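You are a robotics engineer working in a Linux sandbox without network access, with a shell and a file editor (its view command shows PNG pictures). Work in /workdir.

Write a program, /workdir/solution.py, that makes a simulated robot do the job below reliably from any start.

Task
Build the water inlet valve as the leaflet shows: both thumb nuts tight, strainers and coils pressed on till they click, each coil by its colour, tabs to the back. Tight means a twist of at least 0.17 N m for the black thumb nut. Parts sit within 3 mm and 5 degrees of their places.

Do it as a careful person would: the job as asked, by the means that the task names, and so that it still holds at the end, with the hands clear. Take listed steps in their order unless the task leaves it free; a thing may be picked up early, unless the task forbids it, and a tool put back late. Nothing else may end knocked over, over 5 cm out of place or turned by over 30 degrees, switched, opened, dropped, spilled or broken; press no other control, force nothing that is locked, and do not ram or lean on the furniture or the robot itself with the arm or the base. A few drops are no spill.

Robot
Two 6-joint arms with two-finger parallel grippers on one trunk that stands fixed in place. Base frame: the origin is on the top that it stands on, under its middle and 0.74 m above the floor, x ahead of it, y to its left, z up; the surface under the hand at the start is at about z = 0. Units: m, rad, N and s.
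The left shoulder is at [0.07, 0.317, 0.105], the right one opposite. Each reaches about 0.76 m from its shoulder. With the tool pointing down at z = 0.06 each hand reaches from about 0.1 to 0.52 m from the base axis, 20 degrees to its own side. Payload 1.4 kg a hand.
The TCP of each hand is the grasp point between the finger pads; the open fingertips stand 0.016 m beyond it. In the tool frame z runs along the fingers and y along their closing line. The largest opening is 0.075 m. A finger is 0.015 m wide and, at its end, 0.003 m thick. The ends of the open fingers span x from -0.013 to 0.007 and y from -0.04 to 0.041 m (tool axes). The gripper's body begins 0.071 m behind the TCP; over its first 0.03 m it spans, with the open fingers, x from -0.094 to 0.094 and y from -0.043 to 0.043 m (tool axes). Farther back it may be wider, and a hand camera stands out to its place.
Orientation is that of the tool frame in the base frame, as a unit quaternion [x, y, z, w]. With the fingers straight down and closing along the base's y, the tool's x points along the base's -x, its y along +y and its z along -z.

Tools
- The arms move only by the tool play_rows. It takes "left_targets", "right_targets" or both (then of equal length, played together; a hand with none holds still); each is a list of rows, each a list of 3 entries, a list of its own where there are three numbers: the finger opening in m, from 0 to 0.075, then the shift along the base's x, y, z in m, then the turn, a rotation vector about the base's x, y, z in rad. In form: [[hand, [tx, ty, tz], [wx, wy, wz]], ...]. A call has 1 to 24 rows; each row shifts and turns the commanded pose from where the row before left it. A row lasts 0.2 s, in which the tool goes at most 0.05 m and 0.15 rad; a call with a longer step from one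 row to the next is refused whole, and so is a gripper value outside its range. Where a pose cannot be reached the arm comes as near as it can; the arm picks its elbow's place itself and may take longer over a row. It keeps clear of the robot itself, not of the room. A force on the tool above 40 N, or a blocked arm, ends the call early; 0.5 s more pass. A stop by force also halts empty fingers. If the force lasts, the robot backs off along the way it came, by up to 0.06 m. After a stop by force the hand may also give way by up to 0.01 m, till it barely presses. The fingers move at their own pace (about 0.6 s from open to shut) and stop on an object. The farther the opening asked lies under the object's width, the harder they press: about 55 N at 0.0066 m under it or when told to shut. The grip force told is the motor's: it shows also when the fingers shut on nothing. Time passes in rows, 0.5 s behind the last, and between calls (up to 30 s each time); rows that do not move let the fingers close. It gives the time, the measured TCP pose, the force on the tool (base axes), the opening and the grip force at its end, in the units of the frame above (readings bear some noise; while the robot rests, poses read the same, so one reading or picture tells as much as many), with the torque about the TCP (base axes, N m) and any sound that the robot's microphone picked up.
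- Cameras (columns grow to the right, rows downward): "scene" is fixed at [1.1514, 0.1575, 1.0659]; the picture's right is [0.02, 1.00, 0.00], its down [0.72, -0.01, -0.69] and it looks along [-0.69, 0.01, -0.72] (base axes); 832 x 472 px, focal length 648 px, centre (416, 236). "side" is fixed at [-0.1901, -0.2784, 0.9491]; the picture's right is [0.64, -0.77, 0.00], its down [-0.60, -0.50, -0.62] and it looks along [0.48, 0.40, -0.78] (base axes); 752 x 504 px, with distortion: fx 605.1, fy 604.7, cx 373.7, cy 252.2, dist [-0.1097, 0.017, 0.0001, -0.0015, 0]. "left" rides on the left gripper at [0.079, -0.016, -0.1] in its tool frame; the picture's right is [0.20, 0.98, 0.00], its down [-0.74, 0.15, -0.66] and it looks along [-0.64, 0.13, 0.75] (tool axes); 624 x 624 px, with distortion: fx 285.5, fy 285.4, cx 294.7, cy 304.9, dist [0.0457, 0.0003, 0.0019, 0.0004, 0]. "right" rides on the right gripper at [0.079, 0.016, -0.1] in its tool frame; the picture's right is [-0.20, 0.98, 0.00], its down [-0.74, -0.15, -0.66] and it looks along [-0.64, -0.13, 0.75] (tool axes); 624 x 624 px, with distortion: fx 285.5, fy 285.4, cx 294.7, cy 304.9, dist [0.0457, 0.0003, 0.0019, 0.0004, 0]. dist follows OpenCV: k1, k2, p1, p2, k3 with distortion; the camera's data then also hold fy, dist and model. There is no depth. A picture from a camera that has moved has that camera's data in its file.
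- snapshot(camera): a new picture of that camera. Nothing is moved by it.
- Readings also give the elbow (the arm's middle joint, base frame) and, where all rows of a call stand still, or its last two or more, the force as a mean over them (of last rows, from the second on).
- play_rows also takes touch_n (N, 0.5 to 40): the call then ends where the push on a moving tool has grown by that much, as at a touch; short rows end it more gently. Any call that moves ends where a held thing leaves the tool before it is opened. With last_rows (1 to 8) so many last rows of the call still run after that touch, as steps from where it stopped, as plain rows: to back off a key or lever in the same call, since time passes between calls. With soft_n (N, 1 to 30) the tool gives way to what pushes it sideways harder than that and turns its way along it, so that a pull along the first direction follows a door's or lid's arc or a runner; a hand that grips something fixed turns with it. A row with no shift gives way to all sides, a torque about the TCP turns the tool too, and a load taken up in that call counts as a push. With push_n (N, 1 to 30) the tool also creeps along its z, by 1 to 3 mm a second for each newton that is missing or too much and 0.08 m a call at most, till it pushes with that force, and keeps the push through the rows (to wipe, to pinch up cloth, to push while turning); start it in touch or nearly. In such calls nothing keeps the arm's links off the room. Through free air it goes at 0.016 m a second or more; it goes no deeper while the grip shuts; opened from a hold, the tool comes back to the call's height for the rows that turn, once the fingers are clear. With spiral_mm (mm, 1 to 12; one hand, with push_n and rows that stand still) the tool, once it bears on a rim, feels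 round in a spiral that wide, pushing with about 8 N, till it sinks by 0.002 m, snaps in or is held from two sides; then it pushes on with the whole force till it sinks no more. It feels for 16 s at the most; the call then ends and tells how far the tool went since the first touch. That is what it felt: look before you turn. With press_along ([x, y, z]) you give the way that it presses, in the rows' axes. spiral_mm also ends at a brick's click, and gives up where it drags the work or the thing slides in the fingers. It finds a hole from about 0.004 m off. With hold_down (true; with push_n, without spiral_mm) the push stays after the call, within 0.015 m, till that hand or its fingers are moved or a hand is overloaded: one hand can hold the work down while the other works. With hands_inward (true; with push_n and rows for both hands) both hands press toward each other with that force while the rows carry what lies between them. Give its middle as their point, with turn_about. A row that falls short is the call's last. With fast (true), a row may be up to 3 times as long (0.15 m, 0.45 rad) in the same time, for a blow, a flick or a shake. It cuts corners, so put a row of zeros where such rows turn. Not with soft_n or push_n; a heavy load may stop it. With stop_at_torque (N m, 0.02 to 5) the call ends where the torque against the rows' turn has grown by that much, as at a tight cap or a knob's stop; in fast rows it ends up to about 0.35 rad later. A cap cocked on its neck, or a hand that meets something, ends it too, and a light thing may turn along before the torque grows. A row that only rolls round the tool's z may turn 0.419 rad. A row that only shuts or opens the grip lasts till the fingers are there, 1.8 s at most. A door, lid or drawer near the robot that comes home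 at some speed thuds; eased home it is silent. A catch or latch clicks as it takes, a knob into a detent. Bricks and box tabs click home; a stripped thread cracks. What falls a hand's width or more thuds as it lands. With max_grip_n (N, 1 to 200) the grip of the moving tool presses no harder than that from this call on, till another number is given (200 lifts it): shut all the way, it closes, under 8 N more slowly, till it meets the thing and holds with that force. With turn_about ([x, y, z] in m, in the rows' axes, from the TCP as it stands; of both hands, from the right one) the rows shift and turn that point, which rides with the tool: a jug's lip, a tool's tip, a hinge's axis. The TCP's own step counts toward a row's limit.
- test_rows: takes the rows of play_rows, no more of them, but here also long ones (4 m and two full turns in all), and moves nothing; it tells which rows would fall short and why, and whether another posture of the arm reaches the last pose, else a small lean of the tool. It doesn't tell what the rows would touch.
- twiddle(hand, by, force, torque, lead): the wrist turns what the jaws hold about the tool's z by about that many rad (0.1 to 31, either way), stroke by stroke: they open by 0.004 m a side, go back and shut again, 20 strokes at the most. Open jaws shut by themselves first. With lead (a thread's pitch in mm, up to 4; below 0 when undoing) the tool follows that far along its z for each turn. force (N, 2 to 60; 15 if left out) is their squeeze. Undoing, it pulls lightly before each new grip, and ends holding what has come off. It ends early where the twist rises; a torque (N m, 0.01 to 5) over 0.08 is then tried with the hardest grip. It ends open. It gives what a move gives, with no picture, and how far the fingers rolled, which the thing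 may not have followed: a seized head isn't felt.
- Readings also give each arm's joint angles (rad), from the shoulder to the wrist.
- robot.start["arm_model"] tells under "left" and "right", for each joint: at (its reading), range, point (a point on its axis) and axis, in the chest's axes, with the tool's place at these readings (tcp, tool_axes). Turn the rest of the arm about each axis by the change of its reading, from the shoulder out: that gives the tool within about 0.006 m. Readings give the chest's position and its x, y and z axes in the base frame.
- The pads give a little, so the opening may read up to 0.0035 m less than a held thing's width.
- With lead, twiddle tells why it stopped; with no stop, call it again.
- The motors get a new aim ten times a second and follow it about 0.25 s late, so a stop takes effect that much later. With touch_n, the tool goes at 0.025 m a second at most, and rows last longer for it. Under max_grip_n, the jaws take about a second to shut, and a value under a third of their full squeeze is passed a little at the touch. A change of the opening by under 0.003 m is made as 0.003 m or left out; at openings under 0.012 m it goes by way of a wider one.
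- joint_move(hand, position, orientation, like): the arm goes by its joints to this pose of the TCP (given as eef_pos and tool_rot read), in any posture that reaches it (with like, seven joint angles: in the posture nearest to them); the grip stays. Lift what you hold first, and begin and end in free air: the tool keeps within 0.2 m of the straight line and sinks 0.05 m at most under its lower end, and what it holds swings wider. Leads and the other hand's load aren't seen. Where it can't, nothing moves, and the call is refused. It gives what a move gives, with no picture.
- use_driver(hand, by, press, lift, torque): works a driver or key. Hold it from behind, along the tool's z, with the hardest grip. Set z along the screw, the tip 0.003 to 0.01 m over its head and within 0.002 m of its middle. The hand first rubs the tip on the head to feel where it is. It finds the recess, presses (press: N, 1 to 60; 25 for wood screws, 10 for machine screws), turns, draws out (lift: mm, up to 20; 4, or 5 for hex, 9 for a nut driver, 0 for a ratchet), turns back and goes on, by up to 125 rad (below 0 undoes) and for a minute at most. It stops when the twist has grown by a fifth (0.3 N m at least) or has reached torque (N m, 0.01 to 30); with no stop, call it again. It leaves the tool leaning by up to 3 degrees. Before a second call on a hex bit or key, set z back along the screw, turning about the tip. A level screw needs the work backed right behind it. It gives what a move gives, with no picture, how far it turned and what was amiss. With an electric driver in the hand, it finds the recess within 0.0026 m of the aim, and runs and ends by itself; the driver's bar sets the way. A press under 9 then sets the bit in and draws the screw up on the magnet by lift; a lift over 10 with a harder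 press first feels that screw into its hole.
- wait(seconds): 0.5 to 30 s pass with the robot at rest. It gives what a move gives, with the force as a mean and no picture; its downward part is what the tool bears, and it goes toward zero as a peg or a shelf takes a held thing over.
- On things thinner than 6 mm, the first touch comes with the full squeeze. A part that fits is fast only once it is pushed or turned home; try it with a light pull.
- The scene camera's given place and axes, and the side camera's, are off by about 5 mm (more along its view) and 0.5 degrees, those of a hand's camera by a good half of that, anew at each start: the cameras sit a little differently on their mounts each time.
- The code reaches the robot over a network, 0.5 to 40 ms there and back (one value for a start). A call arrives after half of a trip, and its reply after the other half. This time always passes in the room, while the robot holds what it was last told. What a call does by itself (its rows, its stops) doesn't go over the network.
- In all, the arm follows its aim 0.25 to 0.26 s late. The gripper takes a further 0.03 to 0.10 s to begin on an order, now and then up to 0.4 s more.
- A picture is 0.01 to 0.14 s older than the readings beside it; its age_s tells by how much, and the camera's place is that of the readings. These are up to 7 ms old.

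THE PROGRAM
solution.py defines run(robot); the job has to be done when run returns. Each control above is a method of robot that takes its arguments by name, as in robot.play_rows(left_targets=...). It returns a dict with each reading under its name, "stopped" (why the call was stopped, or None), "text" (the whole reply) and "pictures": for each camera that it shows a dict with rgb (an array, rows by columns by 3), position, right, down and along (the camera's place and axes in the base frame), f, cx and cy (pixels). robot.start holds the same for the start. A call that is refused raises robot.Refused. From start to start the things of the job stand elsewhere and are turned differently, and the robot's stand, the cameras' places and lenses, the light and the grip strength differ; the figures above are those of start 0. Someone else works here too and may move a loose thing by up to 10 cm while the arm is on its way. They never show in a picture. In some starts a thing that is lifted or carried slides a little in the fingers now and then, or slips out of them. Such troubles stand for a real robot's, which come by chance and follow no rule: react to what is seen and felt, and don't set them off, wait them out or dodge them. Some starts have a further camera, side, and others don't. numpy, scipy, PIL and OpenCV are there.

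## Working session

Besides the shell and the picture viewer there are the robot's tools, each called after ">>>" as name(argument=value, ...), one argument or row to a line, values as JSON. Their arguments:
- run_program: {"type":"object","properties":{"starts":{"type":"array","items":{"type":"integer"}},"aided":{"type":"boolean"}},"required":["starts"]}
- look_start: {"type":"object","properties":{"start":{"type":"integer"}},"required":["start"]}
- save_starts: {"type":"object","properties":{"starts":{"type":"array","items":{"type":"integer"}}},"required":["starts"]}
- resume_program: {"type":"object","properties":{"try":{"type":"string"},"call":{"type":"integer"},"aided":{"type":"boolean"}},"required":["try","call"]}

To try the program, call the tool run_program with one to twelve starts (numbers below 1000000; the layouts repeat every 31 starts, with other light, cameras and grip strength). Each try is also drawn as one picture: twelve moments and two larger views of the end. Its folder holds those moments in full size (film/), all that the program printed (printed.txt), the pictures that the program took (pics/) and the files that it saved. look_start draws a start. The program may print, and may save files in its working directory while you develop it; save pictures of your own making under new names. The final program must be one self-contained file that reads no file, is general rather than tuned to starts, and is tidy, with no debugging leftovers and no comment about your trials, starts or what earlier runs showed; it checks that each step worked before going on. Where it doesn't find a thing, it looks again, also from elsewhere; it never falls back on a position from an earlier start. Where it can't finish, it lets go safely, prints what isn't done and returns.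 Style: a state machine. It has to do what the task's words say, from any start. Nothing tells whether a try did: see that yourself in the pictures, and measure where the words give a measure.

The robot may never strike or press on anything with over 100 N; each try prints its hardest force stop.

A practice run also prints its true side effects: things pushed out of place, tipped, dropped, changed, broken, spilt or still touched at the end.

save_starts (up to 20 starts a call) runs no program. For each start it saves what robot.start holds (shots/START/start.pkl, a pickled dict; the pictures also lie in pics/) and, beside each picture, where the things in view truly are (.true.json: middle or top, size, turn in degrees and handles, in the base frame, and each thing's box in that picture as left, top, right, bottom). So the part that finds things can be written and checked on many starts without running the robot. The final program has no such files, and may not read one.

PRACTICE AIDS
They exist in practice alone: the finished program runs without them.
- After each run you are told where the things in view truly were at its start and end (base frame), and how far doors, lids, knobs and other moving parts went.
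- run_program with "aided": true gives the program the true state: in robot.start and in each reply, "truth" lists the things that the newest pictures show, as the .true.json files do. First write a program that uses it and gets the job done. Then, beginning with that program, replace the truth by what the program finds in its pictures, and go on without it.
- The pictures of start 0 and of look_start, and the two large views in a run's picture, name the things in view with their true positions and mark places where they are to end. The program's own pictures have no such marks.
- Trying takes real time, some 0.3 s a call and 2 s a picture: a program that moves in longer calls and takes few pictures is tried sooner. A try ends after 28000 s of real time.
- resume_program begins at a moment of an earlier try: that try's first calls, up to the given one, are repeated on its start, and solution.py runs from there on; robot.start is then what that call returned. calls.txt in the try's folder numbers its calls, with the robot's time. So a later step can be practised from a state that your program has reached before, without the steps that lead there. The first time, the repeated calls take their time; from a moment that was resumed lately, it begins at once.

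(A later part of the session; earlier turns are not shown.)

```bash
cd /workdir && cat src/d_models.py src/e_search.py
```

```text
# ------------------------------------------------------------------------------------- shapes
# The valve's frame: x along the row of bowls from HOT to COLD, y toward the back, z up from the top.

BOWLS, POSTS, PORTS = (-46, 0, 46), (-88, 88), (-23, 23)
ROW, PORT_ROW = 15, -28.2


def valve_shape():
    shape = Shape()
    shape.box(-110, 110, -54, 54, 0, 10.8)
    shape.rectangle(-109.3, 109.3, -53.7, 53.7, 10.8)
    shape.rectangle(-66.2, 66.2, -53, -42.9, 11.1)
    shape.box(-71.8, 71.8, -8, 37.8, 10.8, 32)
    shape.rectangle(-71.8, 71.8, -8, 37.8, 32)
    for x in BOWLS:
        shape.cylinder(x, ROW, 32, 43, 21.6, 14.84)
        for z, radius in ((43, 21.6), (43, 14.84), (33, 3.7)):
            shape.circle(x, ROW, z, radius)
        shape.box(x - 6, x + 6, 37, 55, 17, 29)
    for x in PORTS:
        shape.cylinder(x, PORT_ROW, 10.8, 35.2, 13.27, 8.94)
        shape.circle(x, PORT_ROW, 35.2, 13.27)
        shape.circle(x, PORT_ROW, 35.2, 8.94)
    for x in POSTS:
        shape.cylinder(x, ROW, 10.8, 51, 6)
        shape.cylinder(x, ROW, 51, 65, 2.3)
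        for y in (-42, 42):
            shape.circle(np.sign(x) * 97.8, y, 11.5, 2.7)
    return shape


def tray_shape():
    """Its floor is left out of the solids, since things stand on it."""
    shape = Shape()
    shape.rectangle(-130, 130, -130, 130, 15, spacing=12)
    for rim in (-127, 127):
        shape.box(rim - 5, rim + 5, -132, 132, 0, 15)
        shape.box(-132, 132, rim - 5, rim + 5, 0, 15)
    return shape


def drum(shape, z0, z1, radius, bore=0.0, wall=3):
    """Adds a cylinder on the axis with all its outlines."""
    shape.cylinder(0, 0, z0, z1, radius, bore, wall)
    shape.circle(0, 0, z0, radius)
    shape.circle(0, 0, z1, radius)


def diaphragm_shape():
    shape = Shape()
    drum(shape, 0, 3.1, 14.5, wall=0)
    shape.cylinder(0, 0, 3.1, 11.5, 6.1, wall=3)
    shape.circle(0, 0, 3.1, 6.1)
    shape.cylinder(0, 0, 11.5, 13.5, 5.5)
    shape.circle(0, 0, 13.5, 5.5)
    return shape


def tube_shape():
    shape = Shape()
    drum(shape, 0, 13.9, 14.5)
    drum(shape, 13.9, 44.4, 5.95, wall=8)
    shape.cylinder(0, 0, 44.4, 46.1, 4.5)
    shape.circle(0, 0, 46.1, 4.5)
    return shape


def plate_shape():
    shape = Shape()
    shape.box(-102, 102, -19, 19, 0, 4)
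    shape.rectangle(-102, 102, -19, 19, 4)
    shape.rectangle(-102, 102, -19, 19, 0)
    for x in BOWLS + POSTS:
        shape.circle(x, 0, 4, 6.75 if x in BOWLS else 3.2)
    return shape


def nut_shape():
    shape = Shape()
    shape.cylinder(0, 0, 0, 4, 7)
    drum(shape, 4.1, 13, 12.1)
    shape.circle(0, 0, 13, 2.55)
    return shape


def strainer_shape():
    shape = Shape()
    shape.cylinder(0, 0, 0, 9.4, 8)
    drum(shape, 9.4, 17.5, 12.35)
    shape.circle(0, 0, 17.9, 9.07)
    return shape


def coil_shape():
    """The tabs point along y."""
    shape = Shape()
    drum(shape, 0, 28.7, 15.9, wall=6)
    shape.circle(0, 0, 29, 12)
    shape.circle(0, 0, 29, 6.25)
    shape.box(-8.5, 8.5, 12, 22.5, 8.3, 25.6)
    for z in (8.3, 25.6):
        shape.line((-8.5, 22.5, z), (8.5, 22.5, z), 6)
    for side in (-1, 1):
        shape.line((8.5 * side, 22.5, 8.3), (8.5 * side, 22.5, 25.6), 4)
        for z in (8.3, 25.6):
            shape.line((8.5 * side, 14, z), (8.5 * side, 22.5, z), 3)
        shape.box(4.5 * side - 3.1, 4.5 * side + 3.1, 22.5, 31, 16.6, 17.1)
        shape.line((1.4 * side, 31, 17.1), (7.6 * side, 31, 17.1), 3)
        for x in (1.4, 7.6):
            shape.line((x * side, 22.5, 17.1), (x * side, 31, 17.1), 3)
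    return shape


# The gripper, in the tool's frame.  Each cut across a finger: z, back x, front x, thickness.
FINGER_CUTS = np.array([(15.6, -4.8, 6.4, 2.5), (2.4, -16.5, 6.8, 4.5), (-12.8, -27.5, 7.2, 6.9),
                        (-27.4, -37.3, 7.5, 12.7), (-53.6, -55.0, 8.2, 23.0)])
TIP, OPEN = 15.6 * MM, 75 * MM


def finger_cut(cut, gap, side):
    z, back, front, thickness = cut
    return np.array([(x, side * (gap / MM / 2 + t), z) for x in (back, front) for t in (0, thickness)]) * MM


def gripper_hulls(gap):
    """Convex bodies that cover what a hand camera shows of its own gripper."""
    hulls = [np.vstack([finger_cut(a, gap, side), finger_cut(b, gap, side)])
             for side in (-1, 1) for a, b in zip(FINGER_CUTS, FINGER_CUTS[1:])]
    return hulls + [np.array(np.meshgrid((-90, 8), (-75, 75), (-110, -59))).reshape(3, -1).T * MM]


@lru_cache(maxsize=64)
def hand_points(gap):
    """Points on the fingers' skin and just ahead of the gripper's body, for keeping them clear of things."""
    points = list(product(np.linspace(-98, 98, 18), np.linspace(-47, 47, 9), [-66]))
    for z in np.r_[np.arange(15.6, -30, -4), -38, -46, -53.6]:
        back, front, thickness = (np.interp(-z, -FINGER_CUTS[:, 0], FINGER_CUTS[:, k]) for k in (1, 2, 3))
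        points += [(x, side * (gap / MM / 2 + t), z) for side in (-1, 1) for t in (0, thickness)
                   for x in np.linspace(back, front, int((front - back) / 6) + 2)]
    return np.array(points) * MM


def finger_shape(gap):
    """The fingers' edges that the hand camera shows clearly."""
    shape = Shape()
    inner = [(5.37, 0, 15.63), (-4.82, 0, 15.58), (-16.55, 0, 2.43), (-37.31, 0, -27.4)]
    outer = [(5.37, 0, 15.63), (6.41, 2.42, 15.55), (7.21, 6.86, -12.76), (8.17, 22.96, -53.57)]
    for side in (-1, 1):
        for corners, counts in ((inner, (6, 12, 12)), (outer, (2, 14, 16))):
            corners = [(x, side * (gap / MM / 2 + t), z) for x, t, z in corners]
            for a, b, count in zip(corners, corners[1:], counts):
                shape.line(a, b, count)
    return shape


@dataclass(eq=False)
class Kind:
    """What there is to know about handling one kind of part."""
    name: str
    shape: Shape
    width: float         # between the fingers
    tips: float          # height of the fingertips over the part's foot while it is held
    top: float           # the part's height
    mouths: tuple        # heights of its foot over the table where it has to be in line to go on
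    seated: float        # and where it is home
    grips: tuple = None  # headings of the tool against the part; any, if it is round
    turns: tuple = None  # turns of the part against the valve that are right; any, if it is round
    fasten: str = "lay"  # "lay", "press" or "screw"
    slide: float = 0.0   # the last bit of the way, which it slides by itself or is screwed
    span: float = 0.0    # from its middle to its farthest hole

    def __post_init__(self):
        for length in ("width", "tips", "top", "mouths", "seated", "slide", "span"):
            setattr(self, length, np.multiply(getattr(self, length), MM))

    @property
    def fallen(self):
        return isinstance(self.shape, Tipped)


def widest_drum(shape):
    """Its lower and upper end and its radius."""
    return max(shape.cylinders, key=lambda cylinder: cylinder[4])[2:5]


def ways_to_lie(kind, underside, tilts):
    """The kinds that a part turns into when it falls over toward x, to be gripped across its widest
    drum.  underside holds the radii of the edges on its foot, tilts its (tilt, roll) in degrees."""
    shape, (z0, z1, widest) = copy(kind.shape), widest_drum(kind.shape)
    for radius in underside:
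        shape.circle(0, 0, 0, radius)
    shape.walls = [(cylinder, 2 * count if cylinder[4] == widest else count // 2) for cylinder, count in shape.walls]
    for tilt, roll in tilts:
        lie = pose(rot([0, tilt * DEG, 0])) @ standing(-UP * (z0 + z1) / 2, roll * DEG)
        corners = apply(lie, np.vstack(shape.hulls()))
        low, (_, width, top) = corners.min(0), np.ptp(corners, axis=0)
        tipped = Tipped(shape, shifted(lie, [0, -low[1] - width / 2, -low[2]]))
        grips = None if tilt == 180 and kind.grips is None else tuple(ALL_ROUND)
        yield Kind(kind.name, tipped, width / MM, max(1.5, -low[2] / MM - 9), top / MM, (), 0, grips)


ALL_ROUND = np.arange(24) * 15 * DEG
COIL_GRIPS = tuple((middle + aside) * DEG for middle in (-90, 90) for aside in (0, -15, 15, -28, 28))

DIAPHRAGM = Kind("diaphragm", diaphragm_shape(), 12.5, 6.8, 13.5, (43,), 33, slide=4.0)
TUBE = Kind("guide tube", tube_shape(), 12, 24, 46, (43,), 37)
PLATE = Kind("clamp plate", plate_shape(), 38, 0.5, 4, (83, 65), 51, (0, np.pi), (0, np.pi), span=88)
NUT = Kind("thumb nut", nut_shape(), 24.5, 4.5, 13, (65,), 55, fasten="screw", slide=4.0)
STRAINER = Kind("strainer", strainer_shape(), 24.5, 11.3, 18, (35.2,), 25.8, fasten="press")
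RED, WHITE, BLUE = COILS = [Kind(colour + " coil", coil_shape(), 32, 14.5, 29, (83,), 55, COIL_GRIPS, (0,), "press")
                            for colour in ("red", "white", "blue")]
KINDS = [DIAPHRAGM, TUBE, PLATE, NUT, STRAINER] + COILS
COIL_TILTS = [(49, -90), (90, -90), (90, -20), (90, 90), (90, 200), (180, 90)]
FALLEN = [*ways_to_lie(DIAPHRAGM, (), [(134, 0)]),
          *ways_to_lie(TUBE, (7,), [(106, 0)]),
          *ways_to_lie(NUT, (2.55, 7), [(90, 0), (180, 0)]),
          *ways_to_lie(STRAINER, (6.9,), [(62, 0), (90, 0), (180, 0)]),
          *(way for coil in COILS for way in ways_to_lie(coil, (6.25,), COIL_TILTS))]
VALVE, TRAY = valve_shape(), tray_shape()

# The leaflet's steps in their order: which part goes where.
LEAFLET = ([(DIAPHRAGM, x, ROW) for x in BOWLS] + [(TUBE, x, ROW) for x in BOWLS] + [(PLATE, 0, ROW)]
           + [(NUT, x, ROW) for x in POSTS] + [(STRAINER, x, PORT_ROW) for x in PORTS]
           + [(coil, x, ROW) for coil, x in zip(COILS, BOWLS)])


@lru_cache(maxsize=None)
def assembled(steps, pending=False, exact=False):
    """The valve's shape after so many steps.  A pending part, that of the next step, only hides what
    is behind it; so does the plate, which has some play, in the exact shape."""
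    shape = VALVE
    for step, (kind, x, y) in enumerate(LEAFLET[:steps + pending]):
        edges = step < steps and kind is not DIAPHRAGM and not (exact and kind is PLATE)
        shape = shape.joined(kind.shape, np.array([x * MM, y * MM, kind.seated]), edges)
    return shape




# ------------------------------------------------------------------------------ finding things

TABLE = np.array([[-0.02, -0.76], [0.465, 0.76]])  # where things may stand; the leaflet is beyond it


class Overhead:
    """A view's edges, redrawn as from straight above with a pixel to the millimetre."""

    LEVEL, HALF = 15 * MM, 300

    def __init__(self, view):
        self.view, self.eye = view, view.camera[:3, 3]
        grid = np.mgrid[-self.HALF:self.HALF, -self.HALF:self.HALF, 0:1][..., 0].transpose(1, 2, 0) * MM
        points = grid + [*self.eye[:2], self.LEVEL]
        pixels = view.project(points)
        seen = view.sees(pixels) & ((points - self.eye) @ view.camera[:3, 2] > 0.05)
        seen = cv2.erode(seen.astype(np.float32), np.ones((3, 3)))
        maps = [edges * seen for edges in edge_maps(view.sample(pixels), 0.9)] + [seen]
        self.maps = [np.rint(255 * image).astype(np.uint8) for image in maps]

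    def layer(self, height, corner, size, cell):
        """The edge maps, and last what is seen at all, on a level grid at that height."""
        gain = (self.eye[2] - self.LEVEL) / (self.eye[2] - height) / MM
        row, column = (corner - self.eye[:2]) * gain + self.HALF
        warp = np.array([[cell * gain, 0, column], [0, cell * gain, row]])
        spread = np.ones((2 * int(cell / MM / 1.5) + 1,) * 2)
        return np.array([cv2.warpAffine(cv2.dilate(image, spread), warp, (int(size[1]), int(size[0])),
                                        flags=cv2.INTER_LINEAR | cv2.WARP_INVERSE_MAP)
                         for image in self.maps], np.float32) / 255


def seek(overheads, shape, yaws, cell, floor=0.0, least=0.0, count=12):
    """Where the edges that a shape shows from above lie best on those seen: (score, pose), the best first."""
    shown = ~shape.hides(shape.points, UP)
    points, tangents = shape.points[shown], shape.tangents[shown]
    eyes = np.array([overhead.eye[:2] for overhead in overheads])
    corner = np.maximum(eyes.min(0) - 0.27, TABLE[0])
    rows, columns = size = ((np.minimum(eyes.max(0) + 0.27, TABLE[1]) - corner) / cell).astype(int)
    pad = int(np.linalg.norm(points[:, :2], axis=1).max() / cell) + 2
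    heights = np.round(points[:, 2] / cell) * cell
    layers = {}
    for height in set(heights):
        total = sum(overhead.layer(height + floor, corner - pad * cell, size + 2 * pad, cell) for overhead in overheads)
        layers[height] = total[:8] / np.maximum(total[8], 1)
    best, best_yaw = np.zeros((2, rows, columns), np.float32)
    for yaw in yaws:
        vote, turn = np.zeros_like(best), rot(UP * yaw).T
        steps = np.rint((points @ turn)[:, :2] / cell).astype(int) + pad
        for (i, j), k, height in zip(steps, direction_bins((tangents @ turn)[:, :2] * [1, -1]), heights):
            vote += layers[height][k, i:i + rows, j:j + columns]
        best_yaw[vote > best] = yaw
        best = np.maximum(best, vote)
    best, found = best / len(points), []
    while len(found) < count and best.max() > least:
        i, j = np.unravel_index(best.argmax(), best.shape)
        found.append((best[i, j], standing([*(corner + cell * np.array([i, j])), floor], float(best_yaw[i, j]))))
        cv2.circle(best, (int(j), int(i)), max(pad, int(0.02 / cell)), 0, -1)
    return found


def overheads(views):
    return [Overhead(view) for view in views]


def find_trays(views, bench):
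    floor = np.mgrid[-0.12:0.121:0.02, -0.12:0.121:0.02, 0:1].reshape(3, -1).T
    found = seek(overheads(views), TRAY, np.arange(60) * 1.5 * DEG, 2 * MM, least=0.15, count=6)
    return [T for _, T in found if not any(bench.over_valve(point) for point in apply(T, floor))][:2]


def ring_colour(view, shape, T, *rings):
    """The colour of level circles on a shape, each given by its height and radius in millimetres."""
    points = np.array([(radius * np.cos(angle), radius * np.sin(angle), height)
                       for height, radius in rings for angle in ALL_ROUND]) * MM
    pixels = view.project(apply(T, points))
    shown = view.sees(pixels) & ~shape.hides(points, apply(inv(T), view.camera[:3, 3]))
    return np.median(view.sample(pixels[None])[0][shown], 0) + 1 if shown.any() else np.full(3, np.nan)


def is_grey(rgb):
    return np.ptp(rgb) < 0.25 * rgb.max()


def is_green(rgb):
    return rgb[1] > rgb[0] + 25 and rgb[1] > rgb[2] + 12


def coil_of(rgb, ground):
    red, _, blue = rgb
    return RED if red > blue + 35 else BLUE if blue > red + 45 else WHITE if rgb.mean() > ground else None


def recognise(view, kind, T):
    """Which kind of part the colours tell of, where the outline of that kind was found; or None."""
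    colour = lambda height, radius, x=0: ring_colour(view, kind.shape, T @ pose(None, [x * MM, 0, 0]), (height, radius))
    if kind.fallen:
        right = has_its_colour(view, kind, T)
    elif kind is DIAPHRAGM:
        right = colour(13.5, 2.5).min() > 1.9 * colour(3.1, 11).max()
    elif kind is TUBE:
        right = is_grey(colour(13.9, 11)) and colour(13.9, 11).mean() > 0.7 * colour(0, 23).mean()
    elif kind is NUT:
        right = is_grey(colour(13, 7.5)) and colour(13, 7.5).mean() < 0.8 * colour(0, 23).mean()
    elif kind is STRAINER:
        right = is_green(colour(17.5, 10.8))
    elif kind is PLATE:
        right = sum(colour(4, 2, x).mean() < 0.85 * colour(4, 11, x).mean() for x in BOWLS) >= 2
    else:
        right = colour(29, 2.5).mean() < 0.65 * colour(29, 9).mean()
        kind = coil_of(colour(28.7, 14), colour(0, 26).mean())
    return kind if right else None


def has_its_colour(view, kind, T):
    """Whether the widest drum of a fallen part has the colour of its kind."""
    z0, z1, radius = widest_drum(kind.shape.shape) / MM
    rgb = ring_colour(view, kind.shape.shape, T @ kind.shape.lie,
                      (z0, radius - 1.7), ((z0 + z1) / 2, radius), (z1, radius - 1.7))
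    ground = ring_colour(view, kind.shape, T, (0, 26)).mean()
    if kind.name == STRAINER.name:
        return is_green(rgb)
    if kind.name in (DIAPHRAGM.name, NUT.name):
        return is_grey(rgb) and rgb.mean() < 0.75 * ground
    if kind.name in (TUBE.name, WHITE.name):
        return is_grey(rgb) and rgb.mean() > 0.45 * ground
    return not is_grey(rgb) and rgb.argmax() == (0 if kind.name == RED.name else 2) and rgb[1] < 0.8 * rgb.max()


def refine(view, kind, guess, turns=(0,)):
    """The fit of a loose part's outline close to the guess."""
    guess = snap(view, kind.shape, [stepped(guess, [0, 0, turn, 0, 0, 0]) for turn in turns], 8 if kind is PLATE else 3)
    doubt = [0.7 * DEG, 0.7 * DEG, 1e-4 if kind.grips is None else 10 * DEG, 3 * MM, 3 * MM, 2 * MM]
    return fit(view, kind.shape, guess, doubt, widths=(3, 2, 1.5, 1, 1) if kind is PLATE else (2, 1.5, 1, 1))


def slant(view, point):
    return apart(view.camera[:3, 3], point) / view.camera[2, 3]


def identify(view, kind, guess):
    """A part of that shape near the guess: (how well it is seen, its kind, its pose), or None."""
    found = refine(view, kind, guess, (0,) if kind.grips is None or kind is PLATE else ALL_ROUND)
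    kind = recognise(view, kind, found.pose) if found.quality > 0.55 else None
    if kind is None:
        return None
    corners = apply(found.pose, np.vstack(kind.shape.hulls()))
    around = np.vstack([corners, 2 * found.pose[:3, 3] * [1, 1, 0] + corners * [-1, -1, 1]])
    unseen = 1 - view.sees(view.project(around)).mean()
    return found.quality - 0.8 * unseen - 0.1 * slant(view, found.pose[:3, 3]), kind, found.pose


def find_parts(views, bench):
    """The upright loose parts that the views show."""
    tops = overheads(views)
    plates = [(PLATE, guess) for floor in (2 * MM, 16 * MM)
              for _, guess in seek(tops, PLATE.shape, np.arange(90) * 2 * DEG, 2 * MM, floor, 0.22, 3)]
    sightings = []
    for top in tops:
        guesses = [(kind, guess) for kind in (DIAPHRAGM, TUBE, NUT, STRAINER, RED)
                   for _, guess in seek([top], kind.shape, [0], MM, 3 * MM, 0.16)]
        sightings += [identify(top.view, kind, guess) for kind, guess in guesses + plates
                      if not bench.over_valve(guess[:3, 3], 5 * MM)]
    parts = []
    for merit, kind, T in sorted(filter(None, sightings), key=lambda sighting: -sighting[0]):
        if merit > 0.45 and bench.lacks(kind, parts) and not any(part.covers(T[:3, 3]) for part in parts):
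            parts.append(Part(kind, T))
    return parts


def lumps(view, bench):
    """Spots on the table where the view shows edges of all directions close together."""
    maps = [cv2.GaussianBlur(edges[80:-80, 80:-80], (0, 0), 11) for edges in padded_edge_maps(view)]
    lumpiness, spots = np.prod(maps, 0) ** (1 / 8), []
    while len(spots) < 16 and lumpiness.max() > 0.012:
        pixel = cv2.minMaxLoc(lumpiness)[3]
        cv2.circle(lumpiness, pixel, 26, 0, -1)
        spot = view.at_height(pixel, 15 * MM)
        if (slant(view, spot) < 1.4 and TABLE[0, 0] < spot[0] < bench.far and not bench.over_valve(spot)
                and all(apart(spot, foot) > 0.075 for foot in [(0, 0)] + [arm.base for arm in bench.arms])):
            spots.append([*spot[:2], 3 * MM])
    return spots


def fallen_sightings(view, bench, name):
    for spot, kind in product(lumps(view, bench), [kind for kind in FALLEN if kind.name == name]):
        guesses = [standing(spot, yaw) for yaw in ((0,) if kind.grips is None else ALL_ROUND)]
        yield identify(view, kind, snap(view, kind.shape, guesses, 20))


def support(views, part):
    """How many more of a part's outline points than by chance lie on edges, in all the views."""
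    kind = copy(part.kind)
    kind.shape = Tipped(kind.shape, np.eye(4))
    fits = [refine(view, kind, part.pose) for view in views if slant(view, part.position) < 1.4]
    return sum(found.count * max(0.0, found.quality - 0.45) for found in fits)


def with_fallen(parts, views, bench, name):
    """The parts, and those of that name which have fallen over; one may have passed for upright."""
    sightings = [sighting for view in views for sighting in fallen_sightings(view, bench, name) if sighting]
    fallen = [Part(kind, T) for merit, kind, T in sightings if merit > 0.2 and not bench.over_valve(T[:3, 3], 5 * MM)]
    supports = {part: support(views, part) for part in parts + fallen}
    for part in sorted(fallen, key=supports.get, reverse=True):
        others = [other for other in parts if not other.covers(part.position)]
        rivals = [supports[other] for other in parts if other not in others]
        if supports[part] > 1.1 * max(rivals + [11]) and bench.lacks(part.kind, others):
            parts = others + [part]
    return parts
```

```bash
cd /workdir && cat src/c_vision.py; cat dev.py; cat x7.py; cat mk.sh lg.sh; cat t74.py t67.py
```

```text
# ------------------------------------------------------------------------ pictures and outlines

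class View:
    """A picture, its lens, where the camera stood and which pixels the gripper hides."""

    def __init__(self, picture):
        self.rgb = np.asarray(picture["rgb"])
        self.focal = np.array([picture["f"], picture.get("fy", picture["f"])])
        self.centre = np.array([picture["cx"], picture["cy"]]) - 0.5
        self.dist = np.array(picture.get("dist", np.zeros(5)), float)
        axes = np.transpose([picture["right"], picture["down"], picture["along"]])
        self.camera = pose(Rotation.from_matrix(axes).as_matrix(), picture["position"])
        self.hidden = np.zeros(self.rgb.shape[:2], np.uint8)

    def project(self, points):
        p = apply(inv(self.camera), points)
        x, y = (np.clip(p[..., k] / np.maximum(p[..., 2], 1e-3), -1.8, 1.8) for k in (0, 1))
        k1, k2, p1, p2, k3 = self.dist
        r = x * x + y * y
        gain = 1 + r * (k1 + r * (k2 + r * k3))
        return np.stack([x * gain + 2 * p1 * x * y + p2 * (r + 2 * x * x),
                         y * gain + p1 * (r + 2 * y * y) + 2 * p2 * x * y], -1) * self.focal + self.centre

    def ray(self, pixel):
        """The direction in which a pixel looks."""
        lens = np.array([[self.focal[0], 0, self.centre[0]], [0, self.focal[1], self.centre[1]], [0, 0, 1]])
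        flat = np.r_[cv2.undistortPoints(np.array(pixel, float).reshape(1, 1, 2), lens, self.dist).ravel(), 1]
        return self.camera[:3, :3] @ flat / np.linalg.norm(flat)

    def at_height(self, pixel, height):
        """The point at that height which a pixel shows."""
        ray = self.ray(pixel)
        return self.camera[:3, 3] + ray * (height - self.camera[2, 3]) / min(ray[2], -1e-3)

    def sees(self, pixels):
        rows, columns = self.hidden.shape
        x, y = np.rint(pixels[..., 0]).astype(int), np.rint(pixels[..., 1]).astype(int)
        inside = (x >= 3) & (x < columns - 3) & (y >= 3) & (y < rows - 3)
        return inside & (self.hidden[np.clip(y, 0, rows - 1), np.clip(x, 0, columns - 1)] == 0)

    def sample(self, pixels):
        pixels = pixels.astype(np.float32)
        return cv2.remap(smoothed(self), pixels[..., 0], pixels[..., 1], cv2.INTER_CUBIC,
                         borderMode=cv2.BORDER_REPLICATE)

    def hide(self, hulls, T):
        """Marks the pixels behind convex bodies, given by their corners in the frame T."""
        for corners in hulls:
            outline = cv2.convexHull(np.rint(self.project(apply(T, corners))).astype(np.int32))
            cv2.fillConvexPoly(self.hidden, outline, 1)
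            cv2.polylines(self.hidden, [outline], True, 1, 5)


@lru_cache(maxsize=2)
def smoothed(view):
    return cv2.GaussianBlur(view.rgb.astype(np.float32), (0, 0), 0.7)


class Shape:
    """A thing's sharp edges, and the upright cylinders and boxes that it consists of."""

    def __init__(self):
        self.points, self.tangents = np.zeros((0, 3)), np.zeros((0, 3))
        self.cylinders, self.boxes, self.walls = [], [], []

    def edge(self, points, tangents):
        self.points = np.vstack([self.points, points * MM])
        self.tangents = np.vstack([self.tangents, tangents])

    def circle(self, x, y, z, radius):
        count = int(10 + 1.8 * radius)
        angle = (np.arange(count) + 0.5) * 2 * np.pi / count
        cos, sin = np.cos(angle), np.sin(angle)
        self.edge(np.c_[x + radius * cos, y + radius * sin, z + 0 * cos], np.c_[-sin, cos, 0 * cos])

    def line(self, a, b, count):
        step = np.subtract(b, a).astype(float)
        self.edge(a + np.outer(np.arange(1, count + 1) / (count + 1), step),
                  np.tile(step / np.linalg.norm(step), (count, 1)))

    def rectangle(self, x0, x1, y0, y1, z, spacing=7):
        corners = [(x0, y0, z), (x1, y0, z), (x1, y1, z), (x0, y1, z), (x0, y0, z)]
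        for a, b in zip(corners, corners[1:]):
            self.line(a, b, int(apart(a, b) / spacing) + 1)

    def cylinder(self, x, y, z0, z1, radius, bore=0.0, wall=0):
        """A solid; wall is the number of points on each of its two upright outlines."""
        self.cylinders.append(np.array([x, y, z0, z1, radius, bore]) * MM)
        if wall:
            self.walls.append((self.cylinders[-1], wall))

    def box(self, x0, x1, y0, y1, z0, z1):
        self.boxes.append(np.array([[x0, y0, z0], [x1, y1, z1]]) * MM)

    def joined(self, other, position, edges=True):
        """This shape with another that stands, unturned, at position; without edges it is only in the way."""
        shape, shift = copy(self), np.r_[position, position[2], 0, 0]
        shape.cylinders = self.cylinders + [cylinder + shift for cylinder in other.cylinders]
        shape.boxes = self.boxes + [box + position for box in other.boxes]
        if edges:
            shape.points = np.vstack([self.points, other.points + position])
            shape.tangents = np.vstack([self.tangents, other.tangents])
            shape.walls = self.walls + [(cylinder + shift, count) for cylinder, count in other.walls]
        return shape

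    def squashed(self, direction, share):
        """The same shape with its edges drawn in along a direction."""
        shape = copy(self)
        shape.points = self.points - share * np.outer(self.points @ direction, direction)
        return shape

    def hulls(self):
        """The corners of each solid."""
        angle = np.arange(16) * np.pi / 8
        hulls = [np.vstack([np.c_[x + r * np.cos(angle), y + r * np.sin(angle), z + 0 * angle] for z in (z0, z1)])
                 for x, y, z0, z1, r, _ in self.cylinders]
        return hulls + [np.array(np.meshgrid(*box.T)).reshape(3, -1).T for box in self.boxes]

    def distance(self, points):
        """From each point to the nearest solid; negative inside."""
        excesses = [np.maximum(low - points, points - high) for low, high in self.boxes]
        for x, y, z0, z1, radius, bore in self.cylinders:
            r = np.hypot(points[:, 0] - x, points[:, 1] - y)
            excesses.append(np.c_[np.maximum(r - radius, bore - r if bore else -1),
                                  np.maximum(z0 - points[:, 2], points[:, 2] - z1)])
        return np.min([np.linalg.norm(np.maximum(e, 0), axis=1) + np.minimum(e.max(1), 0) for e in excesses], 0)

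    def hides(self, points, eye, skin=0.2 * MM):
        """Which points a solid hides from the eye."""
        way = eye - points
        way[np.abs(way) < 1e-9] = 1e-9
        level = (way[:, :2] ** 2).sum(1)
        hidden = np.zeros(len(points), bool)
        for x, y, z0, z1, radius, bore in self.cylinders:
            ends = (np.array([[z0 + skin], [z1 - skin]]) - points[:, 2]) / way[:, 2]
            enter, leave = np.maximum(ends.min(0), 0), np.minimum(ends.max(0), 1)
            off = points[:, :2] - [x, y]
            nearest = np.clip(-(off * way[:, :2]).sum(1) / level, enter, leave)
            r = np.linalg.norm(off + np.array([nearest, enter, leave])[..., None] * way[:, :2], axis=2)
            hidden |= (leave > enter) & (r[0] < radius - skin) & (r[1:].max(0) > bore + skin)
        for low, high in self.boxes:
            ends = np.array([low + skin - points, high - skin - points]) / way
            hidden |= np.maximum(ends.min(0).max(1), 0) < np.minimum(ends.max(0).min(1), 1)
        return hidden

    def outline(self, view, T):
        """The edge points that the view shows: in the shape's frame, as pixels, and their normals."""
        eye = apply(inv(T), view.camera[:3, 3])
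        points, tangents = [self.points], [self.tangents]
        for (x, y, z0, z1, radius, _), count in self.walls:
            toward = np.arctan2(eye[1] - y, eye[0] - x)
            spread = np.arccos(min(1.0, radius / apart(eye, (x, y))))
            z = np.linspace(z0, z1, count + 2)[1:-1]
            for angle in (toward - spread, toward + spread):
                points.append(np.c_[x + radius * np.cos(angle) + 0 * z, y + radius * np.sin(angle) + 0 * z, z])
                tangents.append(np.tile(UP, (count, 1)))
        points, tangents = np.vstack(points), np.vstack(tangents)
        pixels = view.project(apply(T, points))
        along = view.project(apply(T, points + 1e-4 * tangents)) - pixels
        along /= np.linalg.norm(along, axis=1)[:, None] + 1e-12
        shown = view.sees(pixels) & ~self.hides(points, eye)
        return points[shown], pixels[shown], np.c_[-along[:, 1], along[:, 0]][shown]


@dataclass
class Tipped:
    """A shape that has fallen over; lie is its pose in an upright frame on the table."""
    shape: Shape
    lie: np.ndarray

    def hulls(self):
        return [apply(self.lie, corners) for corners in self.shape.hulls()]

    def distance(self, points):
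        return self.shape.distance(apply(inv(self.lie), points))

    def hides(self, points, eye):
        return self.shape.hides(apply(inv(self.lie), points), apply(inv(self.lie), eye))

    def outline(self, view, T):
        """Thinned out where circles are seen edge on, lest any straight edge should match them."""
        points, pixels, normals = self.shape.outline(view, T @ self.lie)
        kept = np.unique(np.rint(pixels / 3) @ [1, 1000], return_index=True)[1]
        return apply(self.lie, points[kept]), pixels[kept], normals[kept]


def edge_profiles(view, pixels, normals, reach):
    """Offsets along the normals, in half pixels, with the step of colour at each of them."""
    offsets = np.arange(-reach - 1, reach + 1.01, 0.5)
    grid = pixels[:, None] + offsets[:, None] * normals[:, None]
    along = np.c_[normals[:, 1], -normals[:, 0]][:, None]
    colours = (view.sample(grid) + view.sample(grid + along) + view.sample(grid - along)) / 3
    return offsets[1:-1], colours[:, 2:] - colours[:, :-2]


def nearest_edges(view, pixels, normals, width):
    """How far along its normal each pixel's edge lies, and how distinct that edge is (0 to 1)."""
    offsets, steps = edge_profiles(view, pixels, normals, int(2.5 * width + 1))
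    slope = np.linalg.norm(steps, axis=2) / np.sqrt(3)
    inner = slope[:, 1:-1]
    peaks = (inner >= slope[:, :-2]) & (inner > slope[:, 2:])
    merit = np.where(peaks, inner / (inner + 6) * np.exp(-0.5 * (offsets[1:-1] / width) ** 2), 0)
    index, best = np.arange(len(slope)), merit.argmax(1)
    a, b, c = (slope[index, best + k] for k in range(3))
    offset = offsets[best + 1] + 0.5 * np.clip(0.5 * (a - c) / np.minimum(a - 2 * b + c, -1e-6), -0.5, 0.5)
    return offset, np.where(merit[index, best] > 0, b * b / (b * b + 25), 0)


@dataclass
class Fit:
    pose: np.ndarray
    quality: float  # the share of the outline that lies on edges
    count: int      # outline points in view


def best_of(fits):
    return max(fits, key=lambda found: found.quality)


def fit(view, shape, guess, spread, pivot=(0, 0, 0), widths=(3, 2, 1.5, 1, 1), start=None):
    """Moves a shape onto the picture's edges.

    spread holds the doubts about guess: three turns about pivot and three shifts, in its own axes.
    """
    place = lambda x: stepped(guess @ pose(None, pivot), x) @ pose(None, np.negative(pivot))
    x = np.zeros(6) if start is None else start
    prior = np.asarray(spread, float) ** -2
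    for width in widths:
        points, pixels, normals = shape.outline(view, place(x))
        if len(points) < 12:
            return Fit(guess, 0.0, len(points))
        offset, weight = nearest_edges(view, pixels, normals, width)
        J = np.stack([((view.project(apply(place(x + 1e-5 * e), points)) - pixels) * normals).sum(1) / 1e-5
                      for e in np.eye(6)], 1)
        change = np.zeros(6)
        for _ in range(4):
            w = 3 * weight / (1 + ((offset - J @ change) / (0.4 * width)) ** 2)
            change = np.linalg.solve(J.T @ (J * w[:, None]) + np.diag(prior), J.T @ (w * offset) - prior * x)
        x = x + change
    return Fit(place(x), float((weight * (np.abs(offset - J @ change) < 0.8)).mean()), len(points))


def edge_maps(image, blur):
    """Eight pictures that tell how clear an edge across each of eight directions is."""
    gx, gy = cv2.Sobel(image, -1, 1, 0) / 8, cv2.Sobel(image, -1, 0, 1) / 8
    mean = np.full((1, 3), 1 / 3, np.float32)
    xx, xy, yy = (cv2.transform(product, mean) for product in (gx * gx, gx * gy, gy * gy))
    scale = (np.sqrt(xx + yy) + 4) ** 2
    maps = []
    for angle in np.arange(8, dtype=np.float32) * np.float32(np.pi / 8):
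        cos, sin = np.cos(angle), np.sin(angle)
        share = np.maximum(cos * cos * xx + 2 * cos * sin * xy + sin * sin * yy, 0) / scale
        maps.append(cv2.GaussianBlur(share * np.sqrt(share), (0, 0), blur))
    return maps


def direction_bins(normals):
    return np.rint(np.arctan2(normals[:, 1], normals[:, 0]) * 8 / np.pi).astype(int) % 8


@lru_cache(maxsize=1)
def padded_edge_maps(view):
    return [np.pad(edges * (view.hidden == 0), 80) for edges in edge_maps(smoothed(view), 1.5)]


def best_shift(view, pixels, normals, reach):
    """The shift of an outline, up to reach pixels, that lays it best on edges, and its score."""
    maps, total = padded_edge_maps(view), np.zeros((2 * reach + 1, 2 * reach + 1), np.float32)
    for (x, y), k in zip(np.rint(pixels).astype(int) + 80 - reach, direction_bins(normals)):
        total += maps[k][y:y + 2 * reach + 1, x:x + 2 * reach + 1]
    y, x = np.unravel_index(total.argmax(), total.shape)
    return np.array([x, y]) - reach, total.max() / (len(pixels) + 10)


def snap(view, shape, guesses, reach):
    """The guess, shifted level, whose outline lies best on edges."""
    best, best_score = guesses[0], 0.0
    for guess in guesses:
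        points, pixels, normals = shape.outline(view, guess)
        if len(points) < 12:
            continue
        shift, score = best_shift(view, pixels, normals, reach)
        if score > best_score:
            middle = apply(guess, points.mean(0))
            moved = view.at_height(view.project(middle) + shift, middle[2]) - middle
            best, best_score = shifted(guess, moved), score
    return best


# ---- development harness
import pickle, time, traceback
np.set_printoptions(precision=2,suppress=True,linewidth=200)
import sys,os,resource; T0=time.time()
class Stream:
    f=open('rec00.pkl','wb'); k=0
    def append(s,x):
        if s.f.tell()>30e6: s.k+=1; s.f=open(f'rec{s.k:02d}.pkl','wb')
        pickle.dump(x,s.f); s.f.flush()
REC=Stream(); OUT=open('log.txt','w'); NPIC=[0]
def log(*a): print(*a,file=OUT,flush=True)
class Rec:
    def __init__(s,r): s.r=r; s.start=r.start; s.Refused=r.Refused; s.n=0; s.t=0; s.truth=r.start.get('truth',[]); REC.append(('start',{},r.start))
    def __getattr__(s,name):
        def call(**k):
            s.n+=1; rep=getattr(s.r,name)(**k); s.t=rep.get('t',s.t); c=dict(rep)
            if name=='snapshot':
                NPIC[0]+=1; s.truth=rep.get('truth',[]); c['pictures']={a:{**b,'rgb':cv2.imencode('.png',b['rgb'])[1]} for a,b in rep['pictures'].items()}
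            elif name!='test_rows':
                extra=[l for l in rep['text'].split('\n') if not any(l.startswith(p) for p in('t:','left_','right_','chest','left joints allow','right joints allow','truth'))]
                if extra or rep['stopped']: log(f'   [{s.n} t={s.t}] {name}',{a:b for a,b in k.items() if 'targets' not in a},rep['stopped'],extra)
            REC.append((name,k,c)); return rep
        return call
_fit=fit; FITS=[]; QUIET=[0]
def fit(view,shape,guess,spread,*a,**k):
    f=_fit(view,shape,guess,spread,*a,**k); d=difference(f.pose,guess)
    if QUIET[0]: return f
    name=next((k.name for k in KINDS if k.shape is shape),'fallen' if isinstance(shape,Tipped) else 'valve' if len(shape.points)>300 else 'other')
    log(f'   fit#{NPIC[0]} {name} q={f.quality:.2f} n={f.count} at',f.pose[:3,3]*1e3,f'tilt {tilt_of(f.pose)/DEG:.1f} moved',d[:3]*1e3,d[3:]/DEG)
    FITS.append((NPIC[0],name,shape.outline(view,f.pose)[1].astype(np.float32),f.quality)); return f
_settle=Arm.settle
def settle(s,goal,*a,**k):
    n=s.robot.n; e0=difference(goal,s.pose()); ok=_settle(s,goal,*a,**k); e=difference(goal,s.pose())
    log(f'   settle {ok} calls={s.robot.n-n} from',e0[:3]*1e3,e0[3:]/DEG,'to',e[:3]*1e3,e[3:]/DEG); return ok
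Arm.settle=settle
def finish(robot):
    REC.append(('fits',{},FITS)); log('calls',robot.n,'pictures',NPIC[0],'t',robot.t,'cpu',time.process_time(),'wall',time.time()-T0,'MB',resource.getrusage(0).ru_maxrss//1024)
NAMES={'black thumb nut':'thumb nut'}
def rel(R,b,name,at):
    v=[a for a in R.truth if a['name']=='valve body']
    if v: R.W=standing(v[0]['centre'][:2]+[0],v[0]['yaw']*DEG)
    if 'W' not in R.__dict__: return
    for a in R.truth:
        p=apply(inv(R.W),a['centre'])
        if NAMES.get(a['name'],a['name'])==name and apart(p,at)<.022: log('   truth',a['name'],p*1e3,'yaw',round(a['yaw']-yaw_of(R.W)/DEG),'tilt',a.get('tilt'))
def trace(cls,name,after=None):
    f=getattr(cls,name)
    def g(s,*a,**k):
        try: r=f(s,*a,**k)
        except Exception as e:
            if not hasattr(e,'told'): e.told=1; log(f'SETBACK in {name}: {e} [call {RR[0].n} pic {NPIC[0]}]','' if isinstance(e,Setback) else traceback.format_exc())
            raise
        if after: after(s,r,*a)
        return r
    g.__name__=name; setattr(cls,name,g)
RR=[None]
def _chosen(j,r):
    if j.hand: g=j.hand.grasp; log('=====',j.seat,'call',RR[0].n,'t',RR[0].t,'wall',round(time.time()-T0),g.arm.side,'part',j.part.position*1e3,f'heading {g.heading/DEG:.0f} lean {g.lean} cost {g.cost:.2f}','place',None if j.place is None else (j.place[:2,3]*1e3,round(yaw_of(j.place)/DEG)))
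def _radial(h,v): o=h.arm.outward(h.foot()[:3,3]); return np.array([o,np.cross(UP,o),UP])@v
trace(Job,'choose',_chosen)
for n_ in('pick','hand_over','insert','press','press_on_top','screw','release','recover','survey','calibrate'): trace(Job,n_)
for n_ in('check','inspect','search','put_aside','give_up','withdraw'): trace(Job,n_)
def _in_seat(b,*a):
    QUIET[0]+=1
    try: T=_is(b,*a)
    finally: QUIET[0]-=1
    d=None if T is None else difference(T,a[0].pose())
    log(' INSEAT',NPIC[0],*([None] if d is None else [d[:3]*1e3,d[3:]/DEG])); rel(RR[0],b,a[0].kind.name,a[0].position); return T
_is=Bench.in_seat; Bench.in_seat=_in_seat
def _look(h,view,fresh=False):
    old=h.held; QUIET[0]+=1
    try: _lh(h,view,fresh)
    finally: QUIET[0]-=1
    if h.held is not old: d=difference(h.held,old); log(' HELD' if fresh else ' SLID',NPIC[0],h.held[:3,3]*1e3,'by',d[:3]*1e3,d[3:]/DEG)
    FITS.append((NPIC[0],'held',h.kind.shape.outline(copy_unhidden(view),view.tool@h.held)[1].astype(np.float32),0))
def copy_unhidden(v): v=copy(v); v.hidden=v.hidden*0; return v
_lh=Hand.look_in_hand; Hand.look_in_hand=_look
def _rim(h,p):
    old=h.held; _lr(h,p); log(' RIM',(h.held-old)[:3,3]*1e3)
_lr=Hand.learn_from_rim; Hand.learn_from_rim=_rim
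trace(Hand,'take',lambda h,r,*a:log(' TAKEN gap',h.arm.gap,'held',h.held[:3,3]*1e3,'tilt %.1f'%(tilt_of(h.foot())/DEG)))
trace(Hand,'align',lambda h,m,*a:log(' ALIGNED',_radial(h,(h.foot()-m)[:3,3])*1e3,difference(h.foot(),m)[3:]/DEG,'call',RR[0].n))
def _entered(h,r,m,p):
    log(' ENTER',r,_radial(h,(h.foot()-m)[:3,3])*1e3,'F',h.arm.force)
    if r and BIAS:
        QUIET[0]+=1
        v=h.bench.picture(h.arm); v.hide(h.kind.shape.hulls(),h.foot()); V=h.bench.lock_valve(v,h.bench.valve); QUIET[0]-=1
        if V is not None:
            e=(h.foot()-V@p)[:3,3]; u=(h.foot()-v.camera)[:3,3]; u/=np.linalg.norm(u); uh=u[:2]/np.hypot(*u[:2])
            log(' BIAS',h.kind.name.split()[-1],'%.2f %.2f %.2f'%(e[:2]@uh*1e3,(uh[0]*e[1]-uh[1]*e[0])*1e3,np.hypot(*u[:2])))
BIAS=False
trace(Hand,'enter',_entered)
trace(Hand,'lower',lambda h,r,*a:log(' LOWER short %.1f'%(r*1e3),'F',h.arm.force))
trace(Hand,'bear',lambda h,r,F,*a:log(' BEAR',F,r,'z %.1f'%(h.foot()[2,3]*1e3),'F',h.arm.force))
trace(Hand,'swing_limit',lambda h,r,*a:log(' LIMIT %.2f'%r))
trace(Hand,'regrip',lambda h,r,*a:log(' REGRIP',h.arm.gap,'z %.1f'%((h.arm.pose()[2,3]-TIP)*1e3)))
trace(Hand,'tighten',lambda h,r,ax,*a:log(' TIGHTEN',r,'swing %.2f'%h.swing(ax)))
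trace(Bench,'calibrate_joints',lambda b,r,a,*k:log('CALIBRATED',a.side,a.offset/DEG,a.stand[:3,3]*1e3,r[:3,3]*1e3))
trace(Bench,'survey',lambda b,r,*a:log('SURVEYED',NPIC[0],len(r)))
def quiet(name):
    f=globals()[name]
    def g(*a,**k):
        QUIET[0]+=1
        try: r=f(*a,**k)
        finally: QUIET[0]-=1
        if name=='find_parts': log('PARTS',[(p.kind.name,np.round(p.position*1e3).tolist(),round(yaw_of(p.pose)/DEG)) for p in r])
        if name=='with_fallen': log('FALLEN',[(p.kind.name,round(tilt_of(p.kind.shape.lie)/DEG),np.round(p.position*1e3).tolist(),round(yaw_of(p.pose)/DEG)) for p in r if p.kind.fallen],'TRUE',[(t['name'],t['tilt'],t['centre']) for t in RR[0].truth if t['name']==a[3]])
        if name=='find_trays': log('TRAYS',[(np.round(T[:2,3]*1e3).tolist(),round(yaw_of(T)/DEG)) for T in r])
        return r
    globals()[name]=g
for n_ in('find_parts','find_trays','with_fallen'): quiet(n_)
trace(Bench,'refind_valve',lambda b,r:log('REFOUND',b.valve[:2,3]*1e3,yaw_of(b.valve)/DEG))
def run(robot):
    R=RR[0]=Rec(robot)
    try: experiment(R) if 'experiment' in globals() else Job(R).run()
    except Exception: log(traceback.format_exc()); print(traceback.format_exc()[-300:])
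    finish(R)
Job.PATIENCE=5

exec_head=None
def save_views(name,views,b):
    pickle.dump([dict(fn='find_parts',pic=0,done=[s.done for s in b.seats],valve=b.valve,trays=b.trays,arms=[{k:v for k,v in a.__dict__.items() if k not in('robot','chain')} for a in b.arms],builder=b.builder.side,views=[dict(v.info,camera=v.camera,tool=v.tool,hidden=cv2.imencode('.png',v.hidden)[1]) for v in views])],open(name+'.pkl','wb'))
_pic=Bench.picture; LAST=[None]; _app=Stream.append
def _append(s,x): LAST[0]=x; _app(s,x)
Stream.append=_append
def picture(b,arm):
    v=_pic(b,arm); v.info=dict(pic=NPIC[0],raw=LAST[0][2]['pictures'][arm.side],gap=arm.gap,truth=RR[0].truth,side=arm.side); return v
Bench.picture=picture
_wf=with_fallen
def with_fallen(parts,views,b,name):
    save_views('s%03d_%s'%(NPIC[0],name.replace(' ','_')),views,b); r=_wf(parts,views,b,name)
    log('TRUTH',sorted({(t['tilt'],tuple(t['centre'])) for v in views for t in v.info['truth'] if t['name']==name}))
    return r
def experiment(R):
    j=Job(R); s=j.wake
    while s not in (j.choose,j.search): s=s()
    b=j.bench; pl=j.planner; rng=np.random.default_rng(int(abs(b.valve[0,3])*1e6))
    for kind in (RED,NUT,DIAPHRAGM,WHITE,TUBE,STRAINER,BLUE,NUT,STRAINER):
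        if time.time()-T0>2400: break
        j.seat=next(s for s in b.seats if s.kind is kind)
        gs=sorted([(g.cost,i,g,p) for p in b.parts if p.kind is kind for a in b.arms for i,g in enumerate(pl.picks(a,p,(.6,-.6))) if not g.aside],key=lambda e:e[0])
        e=next((e for e in gs if pl.can_take(e[2],e[3].upright)),None)
        if e is None: continue
        g,part=e[2:]; h=Hand(b,g); a=h.arm; g.righted=lambda g=g:(0,-np.sign(g.lean)*.69)
        try:
            T=pl.righting(g,part)
            if T is None: log('NO PLACE'); continue
            h.approach(part); h.take(part); b.parts.remove(part); a.rise(.025)
            h.carry(shifted(T,UP*rng.uniform(.02,.05)),.1); a.grip(OPEN); log('DROPPED',kind.name,'call',R.n)
        except Setback as e: log('SKIP',e); h.let_go()
        j.spot=a.pose()[:3,3]
        for attempt in range(5):
            if j.search()==j.search: log('NOT FOUND'); j.spot=a.pose()[:3,3] if 0 else T[:3,3]; j.search()
            fallen=[p for p in b.parts if p.kind.fallen and p.kind.name==kind.name]
            if not fallen: break
            j.part=fallen[0]; g=pl.any_grasp(j.part); j.place=g and pl.staging(g,j.part,{})
            if j.place is None: log('NO WAY',g is None); break
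            j.hand=Hand(b,g); _chosen(j,0); log('RIGHTING',np.round(g.righted(),2),g.shallow); T=j.place
            try:
                s=j.pick()
                if s==j.hand_over: s()
                else: log('TURNED'); j.spot=j.part.position
            except Setback: j.spot=j.hand.arm.pose()[:3,3]; j.hand.let_go()
        while b.lacks(kind,b.parts): b.parts.append(Part(kind,standing([0,2,0]))); log('LOST')
    b.park(b.active); R.snapshot(camera='scene')
    for t in R.truth:
        if t['tilt']>10: log('END',t['name'],t['centre'],t['tilt'],t['foot_top_z'])
#!/bin/bash
cd /workdir; cat src/*.py dev.py $1 > solution.py; python -m pyflakes solution.py 2>/dev/null | head; python -c "compile(open('solution.py').read(),'s','exec')"
#!/bin/bash
# lg.sh RUN [pattern] : condensed log
for d in runs/$1*; do echo "## $d $(stat -c %y $d/log.txt | cut -c12-19)"; grep -E "${2:-=====|SETBACK|ENTER False|TIGHTEN|Traceback|Error|^calls|stopped|heard}" $d/log.txt | cut -c1-${3:-130}; done
__name__='x'; exec(open('/workdir/t67.py').read())
import time
Planner.feasible=lambda *a,**k:True
for run in sorted(glob.glob('runs/'+sys.argv[1])):
    b,views,tr=load_e(run[5:],'after'); b.seats[9].done=run[5:8]=='025'; b.trays=find_trays(views,b)
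    parts=find_parts(views,b); pl=Planner(b)
    for a in tr:
        if a['tilt']>20 and 'leaf' not in a['name']:
            c=np.array(a['centre']); vs=sorted(views,key=lambda v:apart(v.camera[:3,3],c)+(not v.sees(v.project(c))))[:2]
            b.parts=with_fallen(parts,vs,b,a['name'])
            for p in b.parts:
                if p.kind.fallen:
                    t0=time.time(); g=pl.any_grasp(p); T=g and pl.staging(g,p,{})
                    print(run,a['name'],a['tilt'],p.position,round(yaw_of(p.pose)/DEG),g and (g.arm.side,round(g.heading/DEG),g.lean,round(g.cost,1),round(g.righted()[0]/DEG),g.righted()[1]),None if T is None else (T[:3,3],round(yaw_of(T)/DEG)),'%.0fs'%(time.time()-t0),flush=True)
exec(open('/workdir/dsl.py').read())
def load_e(run,name):
    e=pickle.load(open(f'runs/{run}/{name}.pkl','rb'))[0]
    start=pickle.load(open(f'runs/{run}/rec00.pkl','rb'))[2]
    class R: pass
    R.start=start
    b=Bench(R); b.valve=e['valve']; b.trays=e['trays']
    for a,d in zip(b.arms,e['arms']): a.__dict__.update(d)
    for s,d in zip(b.seats,e['done']): s.done=d
    b.builder=[a for a in b.arms if a.side==e['builder']][0]; b.helper=[a for a in b.arms if a.side!=e['builder']][0]
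    views=[view_of(v) for v in e['views']]
    tr={}
    for ve in e['views']:
        for a in ve['truth']: tr[a['name'],tuple(np.round(a['centre'],2))]=a
    return b,views,list(tr.values())
if __name__=='__main__':
  for run in sorted(glob.glob('runs/025*')):
    b,views,tr=load_e(run[5:],'before')
    print(run,[(np.round(T[:2,3]*1e3).tolist(),round(yaw_of(T)/DEG)) for T in b.trays])
    print('  true',[(a['name'],a['centre'],a['yaw'],a['size']) for a in tr if 'tray' in a['name']])
    parts=find_parts(views,b); b.parts=parts
    d=[]
    for p in parts:
        t=min(tr,key=lambda a:apart(a['centre'],p.position)+('tray' in a['name'])); d.append((p.position[:2]-t['centre'][:2])*1e3)
    d=np.array(d); y=np.array([p.position[1] for p in parts])
    print('  part err left',d[y>0].mean(0),'right',d[y<0].mean(0))
    pl=Planner(b)
    for p in parts:
        if p.kind is DIAPHRAGM:
            g=[g for a in b.arms for g in pl.picks(a,p,pl.LEANS)]
            print('   ',p.position*1e3,'r',min(apart(a.base,p.position) for a in b.arms),len(g),[(round(x.heading/DEG),x.lean,round(x.aside*1e3),round(x.cost,1)) for x in sorted(g,key=lambda x:x.cost)[:6]])
```

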